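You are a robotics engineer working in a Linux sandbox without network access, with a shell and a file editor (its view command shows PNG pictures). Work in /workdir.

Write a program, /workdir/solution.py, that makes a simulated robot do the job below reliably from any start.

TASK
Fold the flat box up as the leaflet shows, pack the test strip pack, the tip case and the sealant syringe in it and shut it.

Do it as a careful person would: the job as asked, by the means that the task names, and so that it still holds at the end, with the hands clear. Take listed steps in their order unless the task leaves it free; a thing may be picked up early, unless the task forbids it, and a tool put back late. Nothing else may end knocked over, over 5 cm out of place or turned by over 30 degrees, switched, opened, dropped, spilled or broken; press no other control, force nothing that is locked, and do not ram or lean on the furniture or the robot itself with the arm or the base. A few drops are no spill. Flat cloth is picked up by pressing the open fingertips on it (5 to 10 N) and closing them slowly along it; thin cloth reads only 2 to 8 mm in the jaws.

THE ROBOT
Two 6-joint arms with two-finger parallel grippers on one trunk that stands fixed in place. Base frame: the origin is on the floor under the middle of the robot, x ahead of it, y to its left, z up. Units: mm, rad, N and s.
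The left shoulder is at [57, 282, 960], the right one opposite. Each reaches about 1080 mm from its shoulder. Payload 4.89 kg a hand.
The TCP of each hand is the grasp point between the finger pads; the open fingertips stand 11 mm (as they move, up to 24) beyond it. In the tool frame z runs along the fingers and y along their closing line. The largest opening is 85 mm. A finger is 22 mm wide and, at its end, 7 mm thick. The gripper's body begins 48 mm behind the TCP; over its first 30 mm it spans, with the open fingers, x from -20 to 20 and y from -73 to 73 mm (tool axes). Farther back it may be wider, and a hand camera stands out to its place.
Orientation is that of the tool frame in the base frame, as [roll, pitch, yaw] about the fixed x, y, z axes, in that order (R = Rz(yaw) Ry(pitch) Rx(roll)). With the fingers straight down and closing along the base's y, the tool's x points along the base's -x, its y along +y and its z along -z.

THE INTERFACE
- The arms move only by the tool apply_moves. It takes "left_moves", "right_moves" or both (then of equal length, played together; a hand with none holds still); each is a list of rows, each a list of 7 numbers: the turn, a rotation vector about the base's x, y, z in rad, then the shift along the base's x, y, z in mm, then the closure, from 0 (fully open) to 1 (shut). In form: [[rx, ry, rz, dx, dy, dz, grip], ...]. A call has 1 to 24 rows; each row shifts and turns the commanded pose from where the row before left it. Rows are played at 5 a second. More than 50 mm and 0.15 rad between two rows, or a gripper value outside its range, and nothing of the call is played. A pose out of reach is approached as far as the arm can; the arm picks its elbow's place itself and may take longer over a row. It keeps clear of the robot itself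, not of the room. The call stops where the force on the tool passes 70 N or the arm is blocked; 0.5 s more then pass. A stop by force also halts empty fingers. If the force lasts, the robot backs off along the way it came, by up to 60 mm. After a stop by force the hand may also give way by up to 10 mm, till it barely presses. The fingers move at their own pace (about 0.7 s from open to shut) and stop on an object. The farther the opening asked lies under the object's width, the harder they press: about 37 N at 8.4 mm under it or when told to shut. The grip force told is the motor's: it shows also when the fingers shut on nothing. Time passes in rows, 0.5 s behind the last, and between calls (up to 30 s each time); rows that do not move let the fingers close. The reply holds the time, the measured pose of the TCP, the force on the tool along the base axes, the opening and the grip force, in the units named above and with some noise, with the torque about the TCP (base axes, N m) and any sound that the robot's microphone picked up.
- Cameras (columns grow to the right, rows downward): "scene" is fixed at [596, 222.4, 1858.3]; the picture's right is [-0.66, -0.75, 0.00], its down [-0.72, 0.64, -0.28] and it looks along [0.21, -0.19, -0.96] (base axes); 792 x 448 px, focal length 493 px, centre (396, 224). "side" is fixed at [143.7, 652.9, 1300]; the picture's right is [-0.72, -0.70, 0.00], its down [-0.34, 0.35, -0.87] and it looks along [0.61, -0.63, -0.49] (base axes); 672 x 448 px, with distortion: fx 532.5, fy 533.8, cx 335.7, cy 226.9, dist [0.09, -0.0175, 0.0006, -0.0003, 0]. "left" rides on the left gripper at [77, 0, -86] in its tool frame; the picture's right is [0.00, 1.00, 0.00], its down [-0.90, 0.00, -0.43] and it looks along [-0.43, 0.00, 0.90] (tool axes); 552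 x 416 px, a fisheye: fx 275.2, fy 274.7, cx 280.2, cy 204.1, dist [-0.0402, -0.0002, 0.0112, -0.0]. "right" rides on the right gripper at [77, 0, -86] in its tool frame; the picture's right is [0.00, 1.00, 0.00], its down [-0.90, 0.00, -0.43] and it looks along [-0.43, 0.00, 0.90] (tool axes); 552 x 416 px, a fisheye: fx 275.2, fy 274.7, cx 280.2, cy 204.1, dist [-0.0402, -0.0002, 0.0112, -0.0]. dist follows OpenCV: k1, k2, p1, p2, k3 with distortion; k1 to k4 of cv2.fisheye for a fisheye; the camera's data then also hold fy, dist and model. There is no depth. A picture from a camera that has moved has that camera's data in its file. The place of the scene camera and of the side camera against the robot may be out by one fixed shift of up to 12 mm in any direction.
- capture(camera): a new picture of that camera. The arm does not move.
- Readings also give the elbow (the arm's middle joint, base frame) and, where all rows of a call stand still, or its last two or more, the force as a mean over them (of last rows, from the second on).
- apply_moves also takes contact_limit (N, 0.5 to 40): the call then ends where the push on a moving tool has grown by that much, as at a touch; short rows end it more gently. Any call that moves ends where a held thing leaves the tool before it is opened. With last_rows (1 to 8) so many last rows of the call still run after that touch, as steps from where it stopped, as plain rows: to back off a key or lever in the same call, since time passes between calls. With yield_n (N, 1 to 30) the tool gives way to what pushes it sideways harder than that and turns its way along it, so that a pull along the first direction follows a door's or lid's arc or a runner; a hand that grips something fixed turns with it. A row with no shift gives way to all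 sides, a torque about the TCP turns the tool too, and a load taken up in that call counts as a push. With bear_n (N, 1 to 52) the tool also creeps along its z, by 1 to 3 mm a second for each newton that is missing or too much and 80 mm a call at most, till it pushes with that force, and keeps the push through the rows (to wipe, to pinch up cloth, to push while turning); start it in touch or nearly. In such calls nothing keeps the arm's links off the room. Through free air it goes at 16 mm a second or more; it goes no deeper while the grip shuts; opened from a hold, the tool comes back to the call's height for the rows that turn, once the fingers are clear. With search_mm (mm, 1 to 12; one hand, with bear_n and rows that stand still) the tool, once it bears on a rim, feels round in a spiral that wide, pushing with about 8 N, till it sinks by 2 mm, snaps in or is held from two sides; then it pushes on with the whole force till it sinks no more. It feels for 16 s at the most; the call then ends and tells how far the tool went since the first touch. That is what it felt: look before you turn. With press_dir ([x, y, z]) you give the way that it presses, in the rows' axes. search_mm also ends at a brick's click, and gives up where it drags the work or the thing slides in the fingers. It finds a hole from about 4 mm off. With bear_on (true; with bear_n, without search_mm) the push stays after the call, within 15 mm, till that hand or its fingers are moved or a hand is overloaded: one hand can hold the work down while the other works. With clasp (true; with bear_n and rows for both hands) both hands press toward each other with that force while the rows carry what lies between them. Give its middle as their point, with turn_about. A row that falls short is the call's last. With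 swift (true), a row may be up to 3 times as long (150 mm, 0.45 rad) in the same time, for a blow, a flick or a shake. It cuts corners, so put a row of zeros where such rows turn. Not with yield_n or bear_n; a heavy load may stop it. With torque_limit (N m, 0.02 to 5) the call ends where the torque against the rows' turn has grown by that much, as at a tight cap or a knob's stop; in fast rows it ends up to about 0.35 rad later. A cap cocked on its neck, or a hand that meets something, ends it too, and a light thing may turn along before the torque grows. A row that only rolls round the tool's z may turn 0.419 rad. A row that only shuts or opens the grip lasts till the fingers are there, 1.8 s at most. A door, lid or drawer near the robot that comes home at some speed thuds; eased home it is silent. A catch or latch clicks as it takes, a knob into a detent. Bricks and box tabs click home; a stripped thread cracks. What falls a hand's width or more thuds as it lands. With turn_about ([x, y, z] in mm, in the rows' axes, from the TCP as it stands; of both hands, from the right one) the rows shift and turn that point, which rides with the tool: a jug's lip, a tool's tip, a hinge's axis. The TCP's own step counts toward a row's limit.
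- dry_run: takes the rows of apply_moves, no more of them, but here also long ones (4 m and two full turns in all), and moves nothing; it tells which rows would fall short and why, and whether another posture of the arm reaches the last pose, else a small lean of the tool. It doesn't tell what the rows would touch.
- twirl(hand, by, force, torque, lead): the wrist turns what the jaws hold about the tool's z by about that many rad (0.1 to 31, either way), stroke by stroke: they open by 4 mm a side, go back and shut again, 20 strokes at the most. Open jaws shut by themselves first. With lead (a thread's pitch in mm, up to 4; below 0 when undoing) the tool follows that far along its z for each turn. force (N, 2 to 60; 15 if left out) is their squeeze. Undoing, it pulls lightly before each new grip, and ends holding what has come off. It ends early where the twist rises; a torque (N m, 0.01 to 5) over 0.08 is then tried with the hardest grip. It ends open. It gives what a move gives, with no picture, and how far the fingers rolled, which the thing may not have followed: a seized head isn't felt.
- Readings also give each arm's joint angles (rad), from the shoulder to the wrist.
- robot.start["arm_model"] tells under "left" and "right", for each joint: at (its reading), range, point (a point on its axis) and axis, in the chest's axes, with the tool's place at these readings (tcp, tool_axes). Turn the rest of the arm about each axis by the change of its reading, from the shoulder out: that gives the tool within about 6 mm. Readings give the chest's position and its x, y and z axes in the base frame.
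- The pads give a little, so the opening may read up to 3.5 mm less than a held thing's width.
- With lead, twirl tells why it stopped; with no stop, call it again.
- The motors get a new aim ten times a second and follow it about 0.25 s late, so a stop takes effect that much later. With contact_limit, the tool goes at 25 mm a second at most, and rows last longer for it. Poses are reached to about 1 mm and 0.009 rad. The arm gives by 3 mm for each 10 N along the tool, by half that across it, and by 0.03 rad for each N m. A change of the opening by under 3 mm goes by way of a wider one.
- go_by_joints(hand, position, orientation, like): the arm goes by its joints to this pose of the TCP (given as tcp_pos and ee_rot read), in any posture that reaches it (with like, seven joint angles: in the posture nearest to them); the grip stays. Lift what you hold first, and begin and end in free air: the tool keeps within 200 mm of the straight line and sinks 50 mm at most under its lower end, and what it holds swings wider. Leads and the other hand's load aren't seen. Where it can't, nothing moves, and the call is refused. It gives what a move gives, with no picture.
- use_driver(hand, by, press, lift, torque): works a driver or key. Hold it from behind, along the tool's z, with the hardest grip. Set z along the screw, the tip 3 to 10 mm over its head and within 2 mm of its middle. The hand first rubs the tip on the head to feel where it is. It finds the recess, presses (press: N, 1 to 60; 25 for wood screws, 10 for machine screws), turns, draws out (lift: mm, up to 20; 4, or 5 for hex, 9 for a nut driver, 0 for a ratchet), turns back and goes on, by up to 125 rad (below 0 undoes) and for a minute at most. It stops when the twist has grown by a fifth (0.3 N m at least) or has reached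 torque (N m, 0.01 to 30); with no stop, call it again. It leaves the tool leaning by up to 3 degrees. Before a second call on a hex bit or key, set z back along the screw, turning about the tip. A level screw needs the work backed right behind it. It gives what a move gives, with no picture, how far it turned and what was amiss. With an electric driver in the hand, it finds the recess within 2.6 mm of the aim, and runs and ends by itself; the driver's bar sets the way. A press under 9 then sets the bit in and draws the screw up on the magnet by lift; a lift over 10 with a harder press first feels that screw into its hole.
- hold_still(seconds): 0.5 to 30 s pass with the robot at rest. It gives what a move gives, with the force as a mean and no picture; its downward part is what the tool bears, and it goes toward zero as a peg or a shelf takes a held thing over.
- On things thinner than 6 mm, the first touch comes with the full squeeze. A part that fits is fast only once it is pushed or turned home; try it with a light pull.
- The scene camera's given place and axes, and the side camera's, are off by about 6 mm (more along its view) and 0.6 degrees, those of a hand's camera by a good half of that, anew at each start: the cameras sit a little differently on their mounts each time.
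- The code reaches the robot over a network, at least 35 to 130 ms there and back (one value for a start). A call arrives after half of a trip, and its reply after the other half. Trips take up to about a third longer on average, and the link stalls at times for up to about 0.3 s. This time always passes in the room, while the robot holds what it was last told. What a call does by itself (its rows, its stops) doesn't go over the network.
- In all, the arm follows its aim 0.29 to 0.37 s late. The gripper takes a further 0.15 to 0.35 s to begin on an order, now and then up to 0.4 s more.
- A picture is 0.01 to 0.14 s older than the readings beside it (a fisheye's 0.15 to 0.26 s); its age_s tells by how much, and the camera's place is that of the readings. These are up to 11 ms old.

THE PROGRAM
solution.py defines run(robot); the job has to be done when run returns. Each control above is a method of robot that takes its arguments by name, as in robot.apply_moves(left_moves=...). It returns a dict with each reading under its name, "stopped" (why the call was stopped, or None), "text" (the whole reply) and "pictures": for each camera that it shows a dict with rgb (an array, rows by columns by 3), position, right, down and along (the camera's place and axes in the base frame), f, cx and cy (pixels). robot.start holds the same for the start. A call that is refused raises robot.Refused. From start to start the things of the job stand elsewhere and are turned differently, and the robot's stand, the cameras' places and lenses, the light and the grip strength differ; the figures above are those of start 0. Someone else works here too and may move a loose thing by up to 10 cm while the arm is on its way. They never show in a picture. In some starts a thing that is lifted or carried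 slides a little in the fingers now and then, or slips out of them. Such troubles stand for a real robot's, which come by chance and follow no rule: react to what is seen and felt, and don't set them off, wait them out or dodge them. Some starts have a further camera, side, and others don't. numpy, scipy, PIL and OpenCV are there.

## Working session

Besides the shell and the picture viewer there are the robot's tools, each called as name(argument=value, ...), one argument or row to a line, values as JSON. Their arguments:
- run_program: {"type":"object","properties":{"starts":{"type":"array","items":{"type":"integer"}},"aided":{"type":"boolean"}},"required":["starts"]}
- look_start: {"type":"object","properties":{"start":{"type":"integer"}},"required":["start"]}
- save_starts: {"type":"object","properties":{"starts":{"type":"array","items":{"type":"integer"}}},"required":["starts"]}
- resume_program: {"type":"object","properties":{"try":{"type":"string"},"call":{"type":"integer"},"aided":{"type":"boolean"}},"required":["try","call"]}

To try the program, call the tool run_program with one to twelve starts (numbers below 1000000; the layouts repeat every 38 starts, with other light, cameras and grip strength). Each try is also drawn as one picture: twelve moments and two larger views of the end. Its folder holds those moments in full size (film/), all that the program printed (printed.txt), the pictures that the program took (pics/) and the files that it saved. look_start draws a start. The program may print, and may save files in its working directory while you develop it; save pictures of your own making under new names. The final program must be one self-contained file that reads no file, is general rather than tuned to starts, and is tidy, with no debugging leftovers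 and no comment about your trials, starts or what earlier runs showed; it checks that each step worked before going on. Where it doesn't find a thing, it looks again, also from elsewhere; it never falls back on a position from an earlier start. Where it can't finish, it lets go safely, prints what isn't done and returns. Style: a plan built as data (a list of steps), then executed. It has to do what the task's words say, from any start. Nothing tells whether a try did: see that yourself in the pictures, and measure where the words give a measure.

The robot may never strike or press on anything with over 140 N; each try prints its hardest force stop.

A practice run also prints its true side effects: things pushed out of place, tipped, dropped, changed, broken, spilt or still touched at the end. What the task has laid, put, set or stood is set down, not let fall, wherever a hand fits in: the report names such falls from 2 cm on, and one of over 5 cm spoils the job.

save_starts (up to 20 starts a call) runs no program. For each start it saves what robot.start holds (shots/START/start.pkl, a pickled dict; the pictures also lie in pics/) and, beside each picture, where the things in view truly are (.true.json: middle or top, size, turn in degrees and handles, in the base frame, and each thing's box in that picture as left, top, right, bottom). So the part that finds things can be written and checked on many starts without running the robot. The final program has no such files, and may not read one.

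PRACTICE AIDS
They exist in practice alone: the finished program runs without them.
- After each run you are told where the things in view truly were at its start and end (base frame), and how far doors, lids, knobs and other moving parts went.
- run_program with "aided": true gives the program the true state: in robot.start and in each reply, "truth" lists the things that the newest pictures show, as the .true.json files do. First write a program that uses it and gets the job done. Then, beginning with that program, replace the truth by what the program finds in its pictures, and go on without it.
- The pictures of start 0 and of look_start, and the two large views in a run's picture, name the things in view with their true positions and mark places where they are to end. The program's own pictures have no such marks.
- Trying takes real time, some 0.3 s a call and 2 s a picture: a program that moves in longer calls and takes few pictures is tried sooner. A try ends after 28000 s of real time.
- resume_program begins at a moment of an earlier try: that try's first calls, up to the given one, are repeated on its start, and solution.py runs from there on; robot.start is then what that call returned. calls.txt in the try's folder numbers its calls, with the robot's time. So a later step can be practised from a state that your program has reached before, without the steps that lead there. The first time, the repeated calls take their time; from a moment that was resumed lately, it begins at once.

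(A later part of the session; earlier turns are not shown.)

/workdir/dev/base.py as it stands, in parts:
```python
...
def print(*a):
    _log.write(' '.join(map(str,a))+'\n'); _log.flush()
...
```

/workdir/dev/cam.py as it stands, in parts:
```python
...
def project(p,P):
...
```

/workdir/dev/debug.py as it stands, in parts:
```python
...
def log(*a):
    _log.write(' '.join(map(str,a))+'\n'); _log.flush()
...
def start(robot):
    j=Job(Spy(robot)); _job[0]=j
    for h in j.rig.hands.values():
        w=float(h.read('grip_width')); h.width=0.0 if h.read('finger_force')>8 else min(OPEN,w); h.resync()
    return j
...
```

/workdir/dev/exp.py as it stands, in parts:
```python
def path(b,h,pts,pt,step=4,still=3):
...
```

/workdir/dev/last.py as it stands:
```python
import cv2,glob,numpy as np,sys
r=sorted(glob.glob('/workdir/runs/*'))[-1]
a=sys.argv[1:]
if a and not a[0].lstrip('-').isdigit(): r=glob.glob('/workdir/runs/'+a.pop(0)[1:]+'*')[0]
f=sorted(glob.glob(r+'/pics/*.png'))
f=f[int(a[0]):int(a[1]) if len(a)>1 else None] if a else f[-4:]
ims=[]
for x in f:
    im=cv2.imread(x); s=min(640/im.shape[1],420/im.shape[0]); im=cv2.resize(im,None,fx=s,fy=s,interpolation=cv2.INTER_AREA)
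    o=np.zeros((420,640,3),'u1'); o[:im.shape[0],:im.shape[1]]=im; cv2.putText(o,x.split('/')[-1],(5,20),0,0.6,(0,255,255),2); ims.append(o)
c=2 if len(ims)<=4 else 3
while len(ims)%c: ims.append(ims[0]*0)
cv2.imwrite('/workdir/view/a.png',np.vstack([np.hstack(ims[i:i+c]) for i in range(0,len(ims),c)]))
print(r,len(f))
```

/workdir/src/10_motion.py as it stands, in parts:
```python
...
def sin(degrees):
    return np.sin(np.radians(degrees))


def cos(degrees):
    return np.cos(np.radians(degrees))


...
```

resume_program(
  try="032_start2",
  call=320,
  aided=true,
)

```text
start 2: the program ran to its end; ended at 830 s after 43 calls; force stops 0; side effects: none; picture: runs/033_start2/film.png
truly, at the start (base frame, mm): flat box middle [725.0, -113.0, 741.0], turned 4.0 degrees; test strip pack middle [622.0, 310.0, 749.0], turned -64.0 degrees; flat box inside top [725.0, -112.0, 743.0], turned 4.0 degrees; tip case middle [834.0, -412.0, 750.0], turned 90.0 degrees; sealant syringe middle [583.0, -355.0, 750.0], turned -145.0 degrees; flat box left front ear middle [612.0, -239.0, 741.0], turned to -0.0 degrees (shut 90.0, open 0.0); flat box inner wall middle [738.0, -287.0, 741.0], turned to -0.0 degrees (shut 90.0, open 0.0); flat box left lid wing middle [597.0, 110.0, 741.0], turned to 0.0 degrees (shut 90.0, open 0.0); flat box wall top middle [736.0, -259.0, 741.0], turned to -0.0 degrees (shut 90.0, open 0.0); flat box front wall middle [734.0, -230.0, 741.0], turned to -0.0 degrees (shut 90.0, open 0.0); flat box left back ear middle [595.0, -6.0, 741.0], turned to 0.0 degrees (shut 90.0, open 0.0); flat box lid middle [709.0, 115.0, 741.0], turned to 0.0 degrees (shut 90.0, open 0.0); flat box lid flap middle [701.0, 223.0,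 741.0], turned to 0.0 degrees (shut 90.0, open 0.0); flat box left side middle [604.0, -122.0, 741.0], turned to 0.0 degrees (shut 90.0, open 0.0); flat box back wall middle [717.0, 4.0, 741.0], turned to -0.0 degrees (shut 90.0, open 0.0); flat box right front ear middle [856.0, -222.0, 741.0], turned to -0.0 degrees (shut 90.0, open 0.0)
truly, at the end (base frame, mm): flat box middle [633.0, -94.0, 741.0], turned 0.0 degrees; test strip pack middle [615.0, 441.0, 749.0], turned 0.0 degrees; flat box inside top [633.0, -92.0, 743.0], turned 0.0 degrees; tip case middle [834.0, -412.0, 750.0], turned 90.0 degrees; sealant syringe middle [583.0, -355.0, 750.0], turned -145.0 degrees; flat box back wall middle [633.0, -1.0, 767.0], turned to 87.6 degrees (shut 90.0, open 0.0); flat box wall top middle [633.0, -182.0, 793.0], turned to 86.6 degrees (shut 90.0, open 0.0); flat box lid middle [633.0, -87.0, 789.0], turned to 94.5 degrees (shut 90.0, open 0.0); flat box right back ear middle [701.0, -5.0, 767.0], turned to 89.5 degrees (shut 90.0, open 0.0); flat box left back ear middle [565.0, -5.0, 767.0], turned to 89.5 degrees (shut 90.0, open 0.0); flat box front wall middle [633.0, -186.0, 767.0], turned to 89.5 degrees (shut 90.0, open 0.0); flat box inner wall middle [633.0, -179.0, 768.0], turned to 93.8 degrees (shut 90.0, open 0.0); flat box lid flap middle [633.0, -174.0, 765.0], turned to 83.8 degrees (shut 90.0, open 0.0); flat box right lid wing middle [726.0, -89.0, 769.0], turned to 88.0 degrees (shut 90.0, open 0.0); flat box left lid wing middle [540.0, -89.0, 769.0], turned to 88.0 degrees (shut 90.0, open 0.0); flat box right side middle [730.0, -94.0, 767.0], turned to 89.6 degrees (shut 90.0, open 0.0)
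truly, parts that move: flat box left front ear turns from 90 (shut) to 0 (open) degrees: -0 at the start, -0 to 90.8 on the way, 89.6 at the end; flat box inner wall turns from 90 (shut) to 0 (open) degrees: -0 at the start, -0 to 93.9 on the way, 93.8 at the end; flat box left lid wing turns from 90 (shut) to 0 (open) degrees: 0 at the start, 0 to 88 on the way, 88 at the end; flat box wall top turns from 90 (shut) to 0 (open) degrees: -0 at the start, -0 to 86.6 on the way, 86.6 at the end; flat box front wall turns from 90 (shut) to 0 (open) degrees: -0 at the start, -0 to 90.5 on the way, 89.5 at the end; flat box left back ear turns from 90 (shut) to 0 (open) degrees: 0 at the start, 0 to 90.1 on the way, 89.5 at the end; flat box lid turns from 90 (shut) to 0 (open) degrees: 0 at the start, -1.1 to 94.6 on the way, 94.5 at the end; flat box lid flap turns from 90 (shut) to 0 (open) degrees: 0 at the start, 0 to 103.9 on the way, 83.8 at the end
```

```bash
cd /workdir && dev/lg 100 | grep -E "=|runs|stop|short|click" | cut -c1-150; python3 dev/last.py -6
```

```text
/workdir/runs/033_start2 15:43
#2 732s l -0,38,88 F 1,0,3 w0 LID=57 RW=87 LBE=90 
#3 734s l -1,46,81 F 0,0,2 w20 LID=61 
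#4 735s l -1,54,75 F 1,0,2 w42 LID=60 
#5 738s l -0,61,67 F -1,2,4 w62 LID=59 
#6 739s l -1,70,59 F 0,0,2 w85 LID=57 
#7 741s l -0,62,60 F 1,0,0 w85 box=(633,-91,741,0,0) LID=58 
#9 745s r -1,-158,138 F 0,0,-1 w0 box=(633,-92,741,0,0) LS=89 RS=89 FW=89 
#10 747s l 0,58,55 F 1,0,2 w85 box=(633,-96,741,0,0) LID=67 
#13 752s r -2,-103,102 F -0,-1,-1 w0 LFE=90 
#14 753s r -1,-100,95 F -0,-1,1 w0 box=(633,-92,741,0,0) FL=57 LID=69 
#15 754s r -2,-96,89 F 0,-1,1 w0 box=(633,-91,741,0,0) FL=69 BW=89 LID=71 
#16 756s r -1,-90,85 F 0,-3,1 w0 box=(633,-92,741,0,0) FL=83 BW=87 LID=73 LBE=89 RBE=89 
#17 757s r -1,-85,80 F 0,-4,2 w0 box=(633,-93,741,0,0) FL=97 BW=86 LID=75 
#20 759s r -1,-84,72 F -1,-3,2 w0 box=(633,-92,741,0,0) FL=102 LID=78 
#21 760s l -0,58,53 F 0,3,-1 w85 box=(633,-92,742,0,0) 
#22 761s r -1,-84,63 F 1,-3,1 w0 FL=103 LID=80 
#24 763s r -2,-85,57 F -0,-4,8 w0 FL=104 FW=90 LID=82 RW=88 
#26 765s r -2,-87,57 F -0,-3,6 w0 FL=99 BW=87 FW=89 
#27 766s l 0,54,49 F 0,5,6 w86 box=(634,-92,741,0,0) FL=100 BW=88 FW=90 LID=83 
#28 770s r -0,-52,103 F -0,-1,0 w0 box=(633,-94,741,0,0) BW=87 LID=85 FL=91 FW=89 
#30 773s r -1,-53,55 F 1,-0,2 w0 BW=88 FL=86 LID=94 FW=90 LBE=90 RBE=90 LS=90 
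#31 775s r -2,-53,53 F -3,1,12 w0 WT=87 FL=84 
#32 777s r -2,-53,53 F -2,-1,12 w0 LID=95 
#34 782s l 1,101,162 F 0,0,-0 w85 RS=90 
#35 788s r -1,-53,53 F -1,-2,13 w0 RBE=89 
#38 791s r -2,-53,81 F 0,0,0 w0 LID=94 RBE=90 
/workdir/runs/033_start2 6
```

View /workdir/view/a.png

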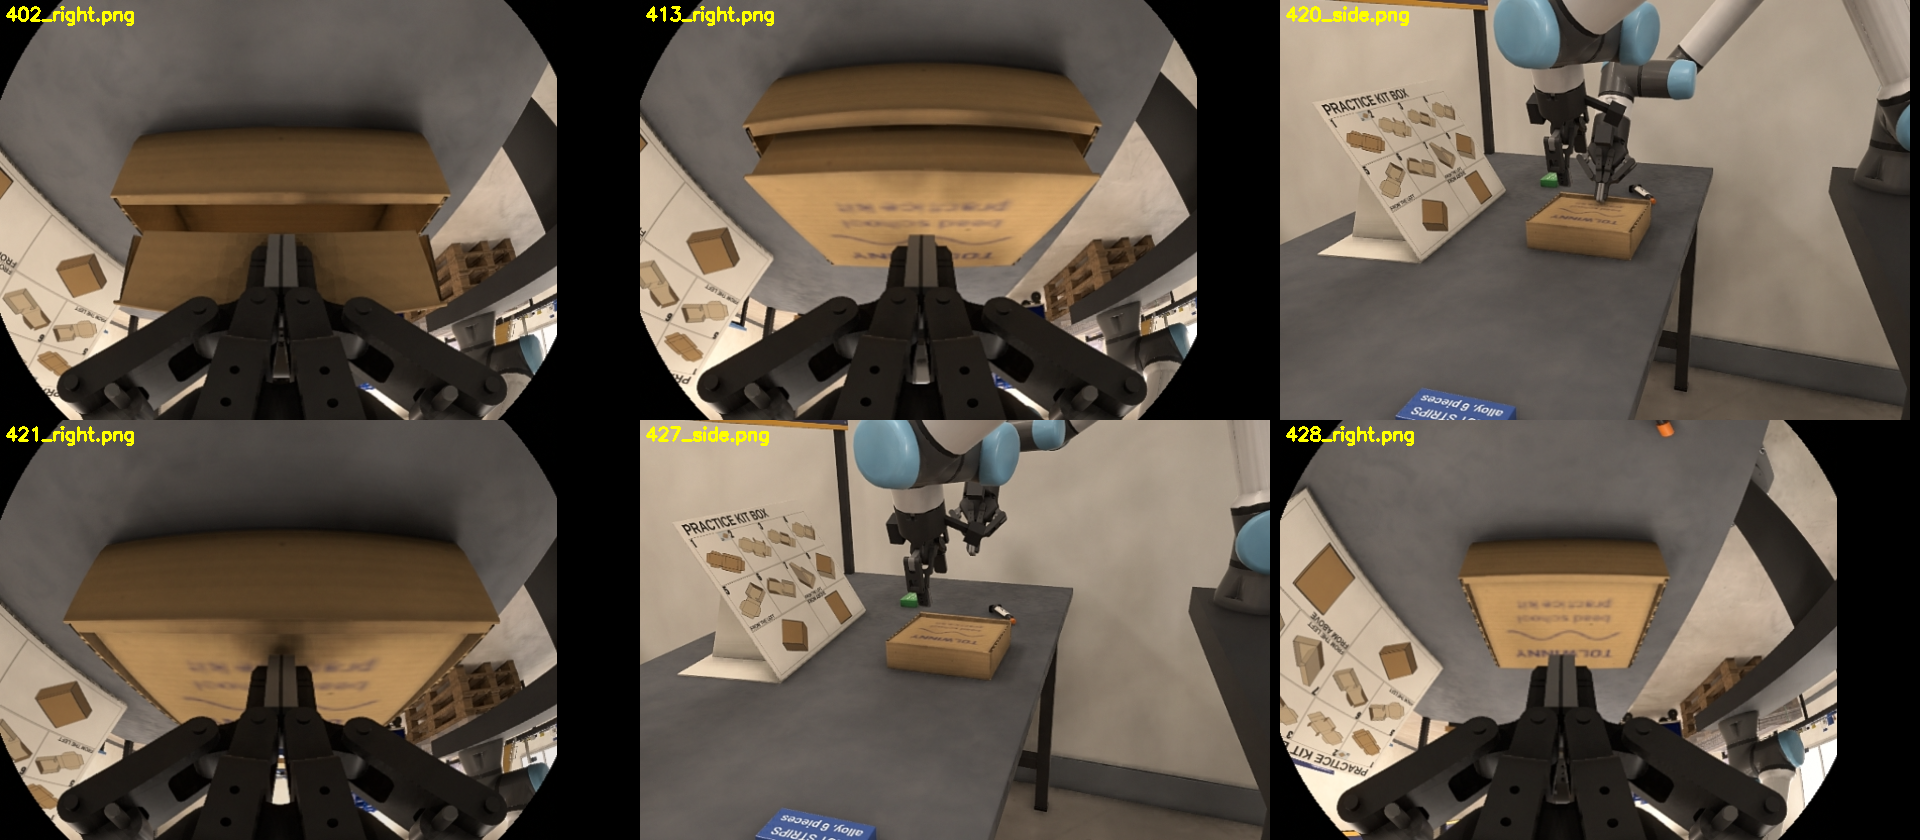

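```bash
cd /workdir && cp dev/t.py dev/t_close.txt
```

```text
(no output)
```

```bash
cd /workdir
cat > dev/stats.py <<'E'
import pickle,json,numpy as np,cv2,sys
sys.path.insert(0,'dev'); from cam import *
np.set_printoptions(precision=2,suppress=True,linewidth=200)
R={}
for s in range(38):
    st=pickle.load(open(f'shots/{s}/start.pkl','rb'))
    for c,p in st['pictures'].items():
        T={t['name']:t for t in json.load(open(f'shots/{s}/pics/000_{c}.true.json'))['things']}
        if 'flat box' not in T: continue
        im=p['rgb'].astype(float)+2
        def samp(t,pts):
            a=np.radians(t['yaw']); M=np.array([[np.cos(a),np.sin(a),0],[-np.sin(a),np.cos(a),0],[0,0,1]])
            uv=np.round(project(p,np.array(pts)@M+t['centre'])).astype(int)
            ok=(uv[:,0]>40)&(uv[:,0]<im.shape[1]-40)&(uv[:,1]>0)&(uv[:,1]<(im.shape[0] if c[0]=='s' else 220))
            return np.median(im[uv[ok,1],uv[ok,0]],0) if ok.sum()>0.4*len(pts) else None
        card=samp(T['flat box'],[(x,y,2) for x in range(-80,81,20) for y in range(-180,340,20)])
        tab=samp(T['flat box'],[(x,y,0) for x in range(-80,120,20) for y in (-225,-235,380,390)]+[(x,y,0) for x in (-160,160) for y in range(-100,200,20)])
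        if card is None or tab is None: continue
        f=lambda v:np.log([v[0]/v[2],v[1]/np.sqrt(v[0]*v[2]),v.mean()])
        k='fix' if c[0]=='s' else 'hand'
        R.setdefault((k,'tab'),[]).append(f(tab)); R.setdefault((k,'card'),[]).append(f(card)-f(tab))
        for n,pts in (('test strip pack',[(x,y,9) for x in range(-45,46,10) for y in range(-18,19,6)]),('tip case',[(x,y,10) for x in range(-28,29,7) for y in range(-18,19,6)]),('sealant syringe',[(x,y,9) for x in (-5,-3,0,3,5) for y in range(-15,16,5)])):
            v=samp(T[n],pts) if n in T else None
            if v is not None: R.setdefault((k,n),[]).append(f(v)-f(tab))
for k,v in sorted(R.items()):
    v=np.array(v); print(k,len(v),*np.percentile(v,[0,10,50,90,100],axis=0).T)
print({k:(v if k!='rgb' else v.shape) for k,v in st['pictures']['left'].items()}); print([ (j['range']) for j in st['arm_model']['left']['joints']] if 'joints' in st['arm_model']['left'] else st['arm_model']['left'].keys())
E
python3 dev/stats.py
python3 - <<'E'
import cv2,numpy as np
ims=[cv2.resize(cv2.imread(f'/workdir/shots/{s}/pics/000_{c}.png'),(276,208),interpolation=cv2.INTER_AREA) for s in range(0,18) for c in ('left','right')]
cv2.imwrite('/workdir/view/a.png',np.vstack([np.hstack(ims[i:i+6]) for i in range(0,36,6)]))
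E
```

```text
('fix', 'card') 76 [0.36 0.48 0.51 0.53 0.57] [-0.06  0.06  0.07  0.08  0.09] [0.23 0.39 0.46 0.53 0.58]
('fix', 'sealant syringe') 76 [-0.01  0.01  0.07  0.12  0.37] [-0.2  -0.01  0.01  0.03  0.04] [-1.92 -0.34  0.55  0.9   1.01]
('fix', 'tab') 76 [-0.14 -0.06  0.01  0.12  0.19] [-0.04 -0.03 -0.    0.01  0.13] [3.99 4.22 4.39 4.59 4.73]
('fix', 'test strip pack') 76 [-1.   -0.92 -0.72 -0.37  0.34] [-0.24 -0.14 -0.1   0.    0.09] [-0.77 -0.01  0.23  0.35  0.75]
('fix', 'tip case') 76 [-0.21 -0.11 -0.05 -0.    0.12] [0.01 0.29 0.51 0.63 0.7 ] [-0.78 -0.18  0.12  0.33  0.58]
('hand', 'card') 19 [0.48 0.51 0.53 0.54 0.55] [0.06 0.06 0.08 0.09 0.1 ] [0.29 0.34 0.42 0.56 0.6 ]
('hand', 'sealant syringe') 6 [0.07 0.08 0.1  0.11 0.11] [0.01 0.01 0.02 0.03 0.04] [0.65 0.66 0.74 0.92 0.95]
('hand', 'tab') 19 [-0.13 -0.1   0.02  0.08  0.11] [-0.04 -0.03 -0.01  0.02  0.02] [4.01 4.23 4.39 4.56 4.84]
('hand', 'test strip pack') 12 [-0.88 -0.84 -0.76 -0.56 -0.5 ] [-0.18 -0.15 -0.08 -0.06 -0.06] [0.1  0.12 0.25 0.37 0.5 ]
('hand', 'tip case') 4 [-0.14 -0.12 -0.07 -0.02 -0.  ] [0.47 0.5  0.6  0.71 0.74] [-0.04 -0.02  0.09  0.19  0.2 ]
{'position': array([ 472. ,  119.7, 1068.5]), 'right': array([ 0.,  1., -0.]), 'down': array([0.9 , 0.  , 0.43]), 'along': array([ 0.43, -0.  , -0.9 ]), 'f': 275.2, 'cx': 280.2, 'cy': 204.1, 'fy': 274.7, 'dist': array([-0.04, -0.  ,  0.01, -0.  ]), 'model': 'fisheye', 'age_s': 0.162, 'rgb': (416, 552, 3)}
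dict_keys(['at', 'range', 'point', 'axis', 'slides', 'tcp', 'tool_axes'])
```

View /workdir/view/a.png

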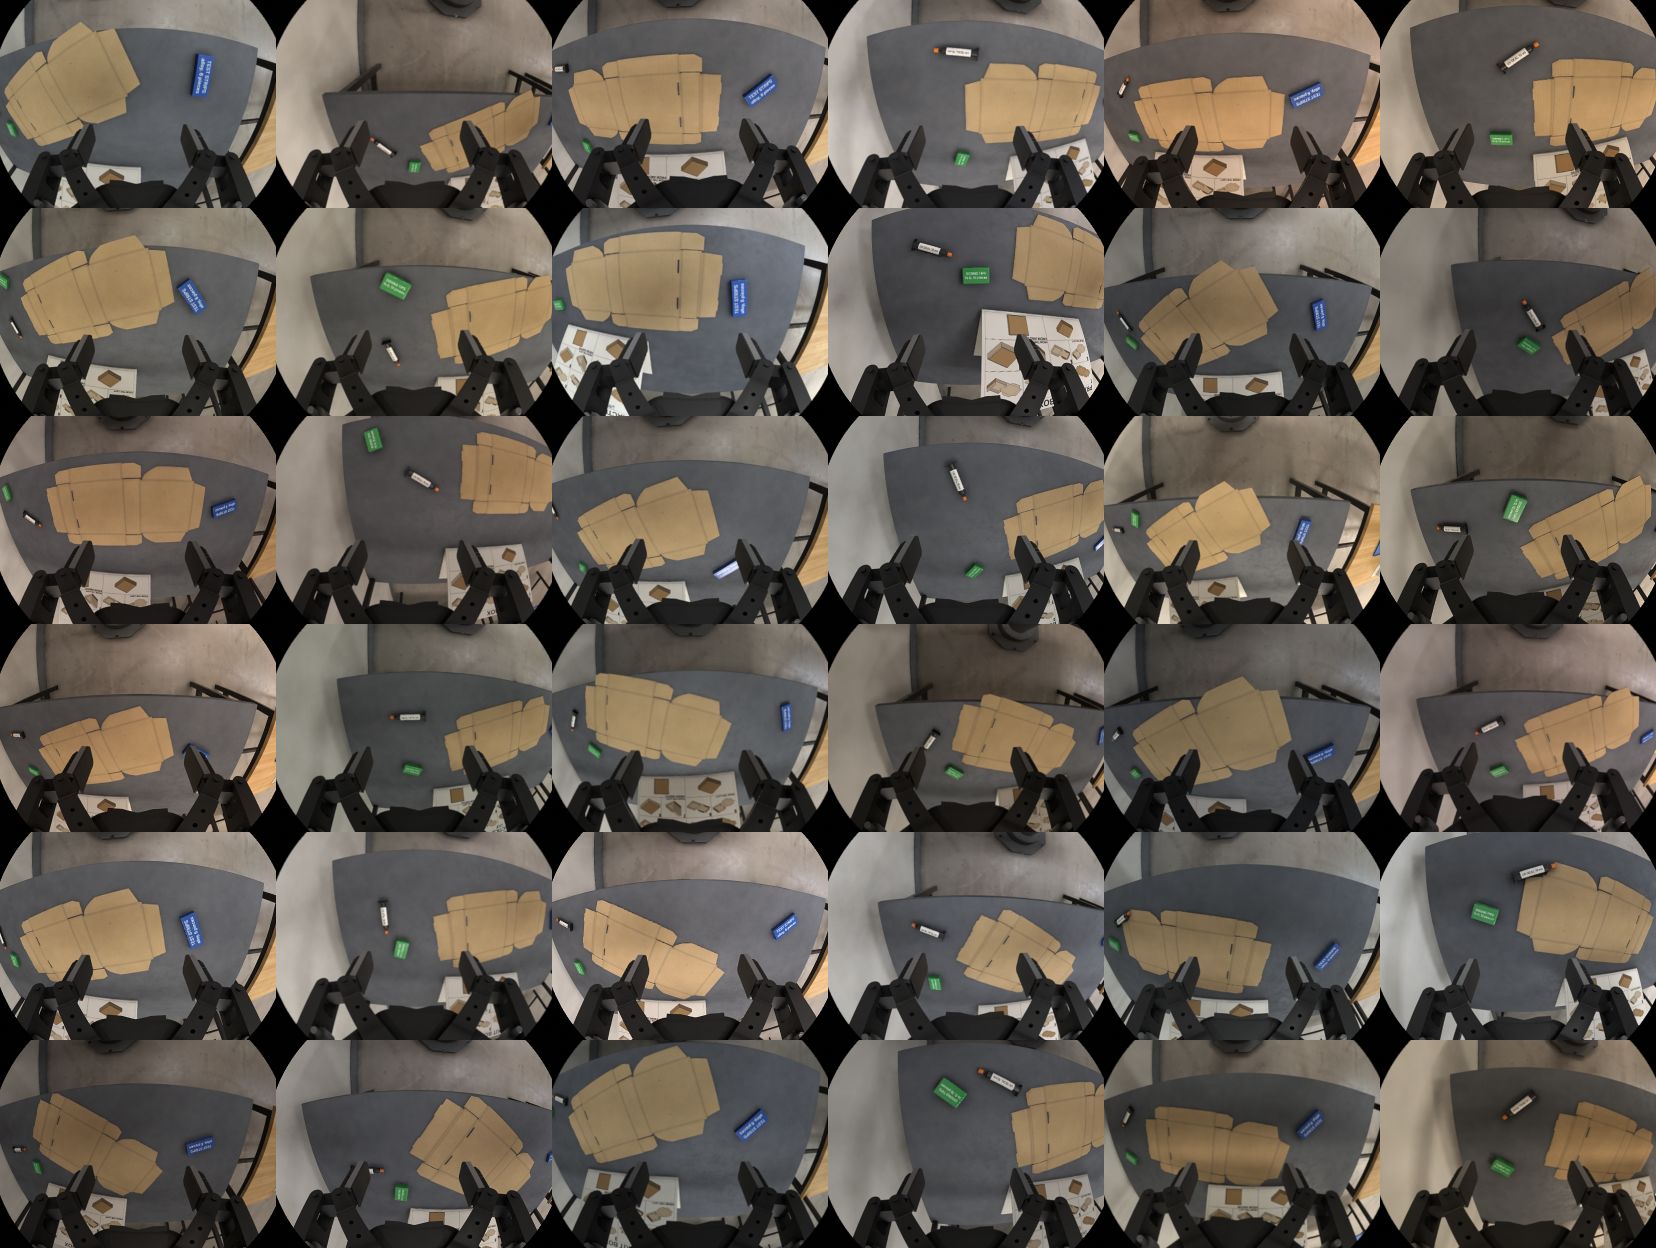

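```bash
cd /workdir && cat > dev/x.py <<'E'
import pickle,json,numpy as np,cv2,sys
sys.path.insert(0,'dev'); from cam import *
ims=[];dark=[];fl=[]
for s in range(38):
    st=pickle.load(open(f'shots/{s}/start.pkl','rb'))
    for c in ('left','right'):
        g=st['pictures'][c]['rgb'].mean(2); dark.append(g<42)
    p=st['pictures']['right']
    T={t['name']:t for t in json.load(open(f'shots/{s}/pics/000_right.true.json'))['things']}
    if s in (1,2,5,6,12,14) and 'sealant syringe' in T:
        t=T['sealant syringe']; a=np.radians(t['yaw']+90); M=np.array([[np.cos(a),np.sin(a),0],[-np.sin(a),np.cos(a),0],[0,0,1]])
        X,Y=np.meshgrid(np.arange(-69,69,.25),np.arange(-26,26,.25))
        uv=project(p,np.c_[X.ravel(),Y.ravel(),0*X.ravel()]@M+t['centre']).reshape(*X.shape,2).astype('f4')
        im=cv2.remap(p['rgb'][...,::-1].copy(),uv,None,1)
        for x in range(-60,61,10): cv2.line(im,((x+69)*4,0),((x+69)*4,24 if x==0 else 10),(0,255,255))
        ims.append(im)
m=cv2.cvtColor((np.mean(dark,0)*255).astype('u1'),8)
for x in range(0,552,50): cv2.line(m,(x,0),(x,416),(0,120,0))
for x in range(0,416,50): cv2.line(m,(0,x),(552,x),(0,120,0))
cv2.imwrite('view/a.png',np.hstack([np.vstack(ims[0:2]),np.vstack(ims[4:6]),m]))
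print(st['arm_model']['left']['range'])
print({(round(pickle.load(open(f'shots/{s}/start.pkl','rb'))['pictures']['left']['f'])) for s in range(38)})
E
python3 dev/x.py
```

```text
[[-2.96706, 2.96706], [-1.65806, 1.95477], [0.0, 0.0], [0.03491, 2.86234], [-1.15192, 4.76475], [-2.96706, 2.96706], [-3.05433, 3.05433]]
{275}
```

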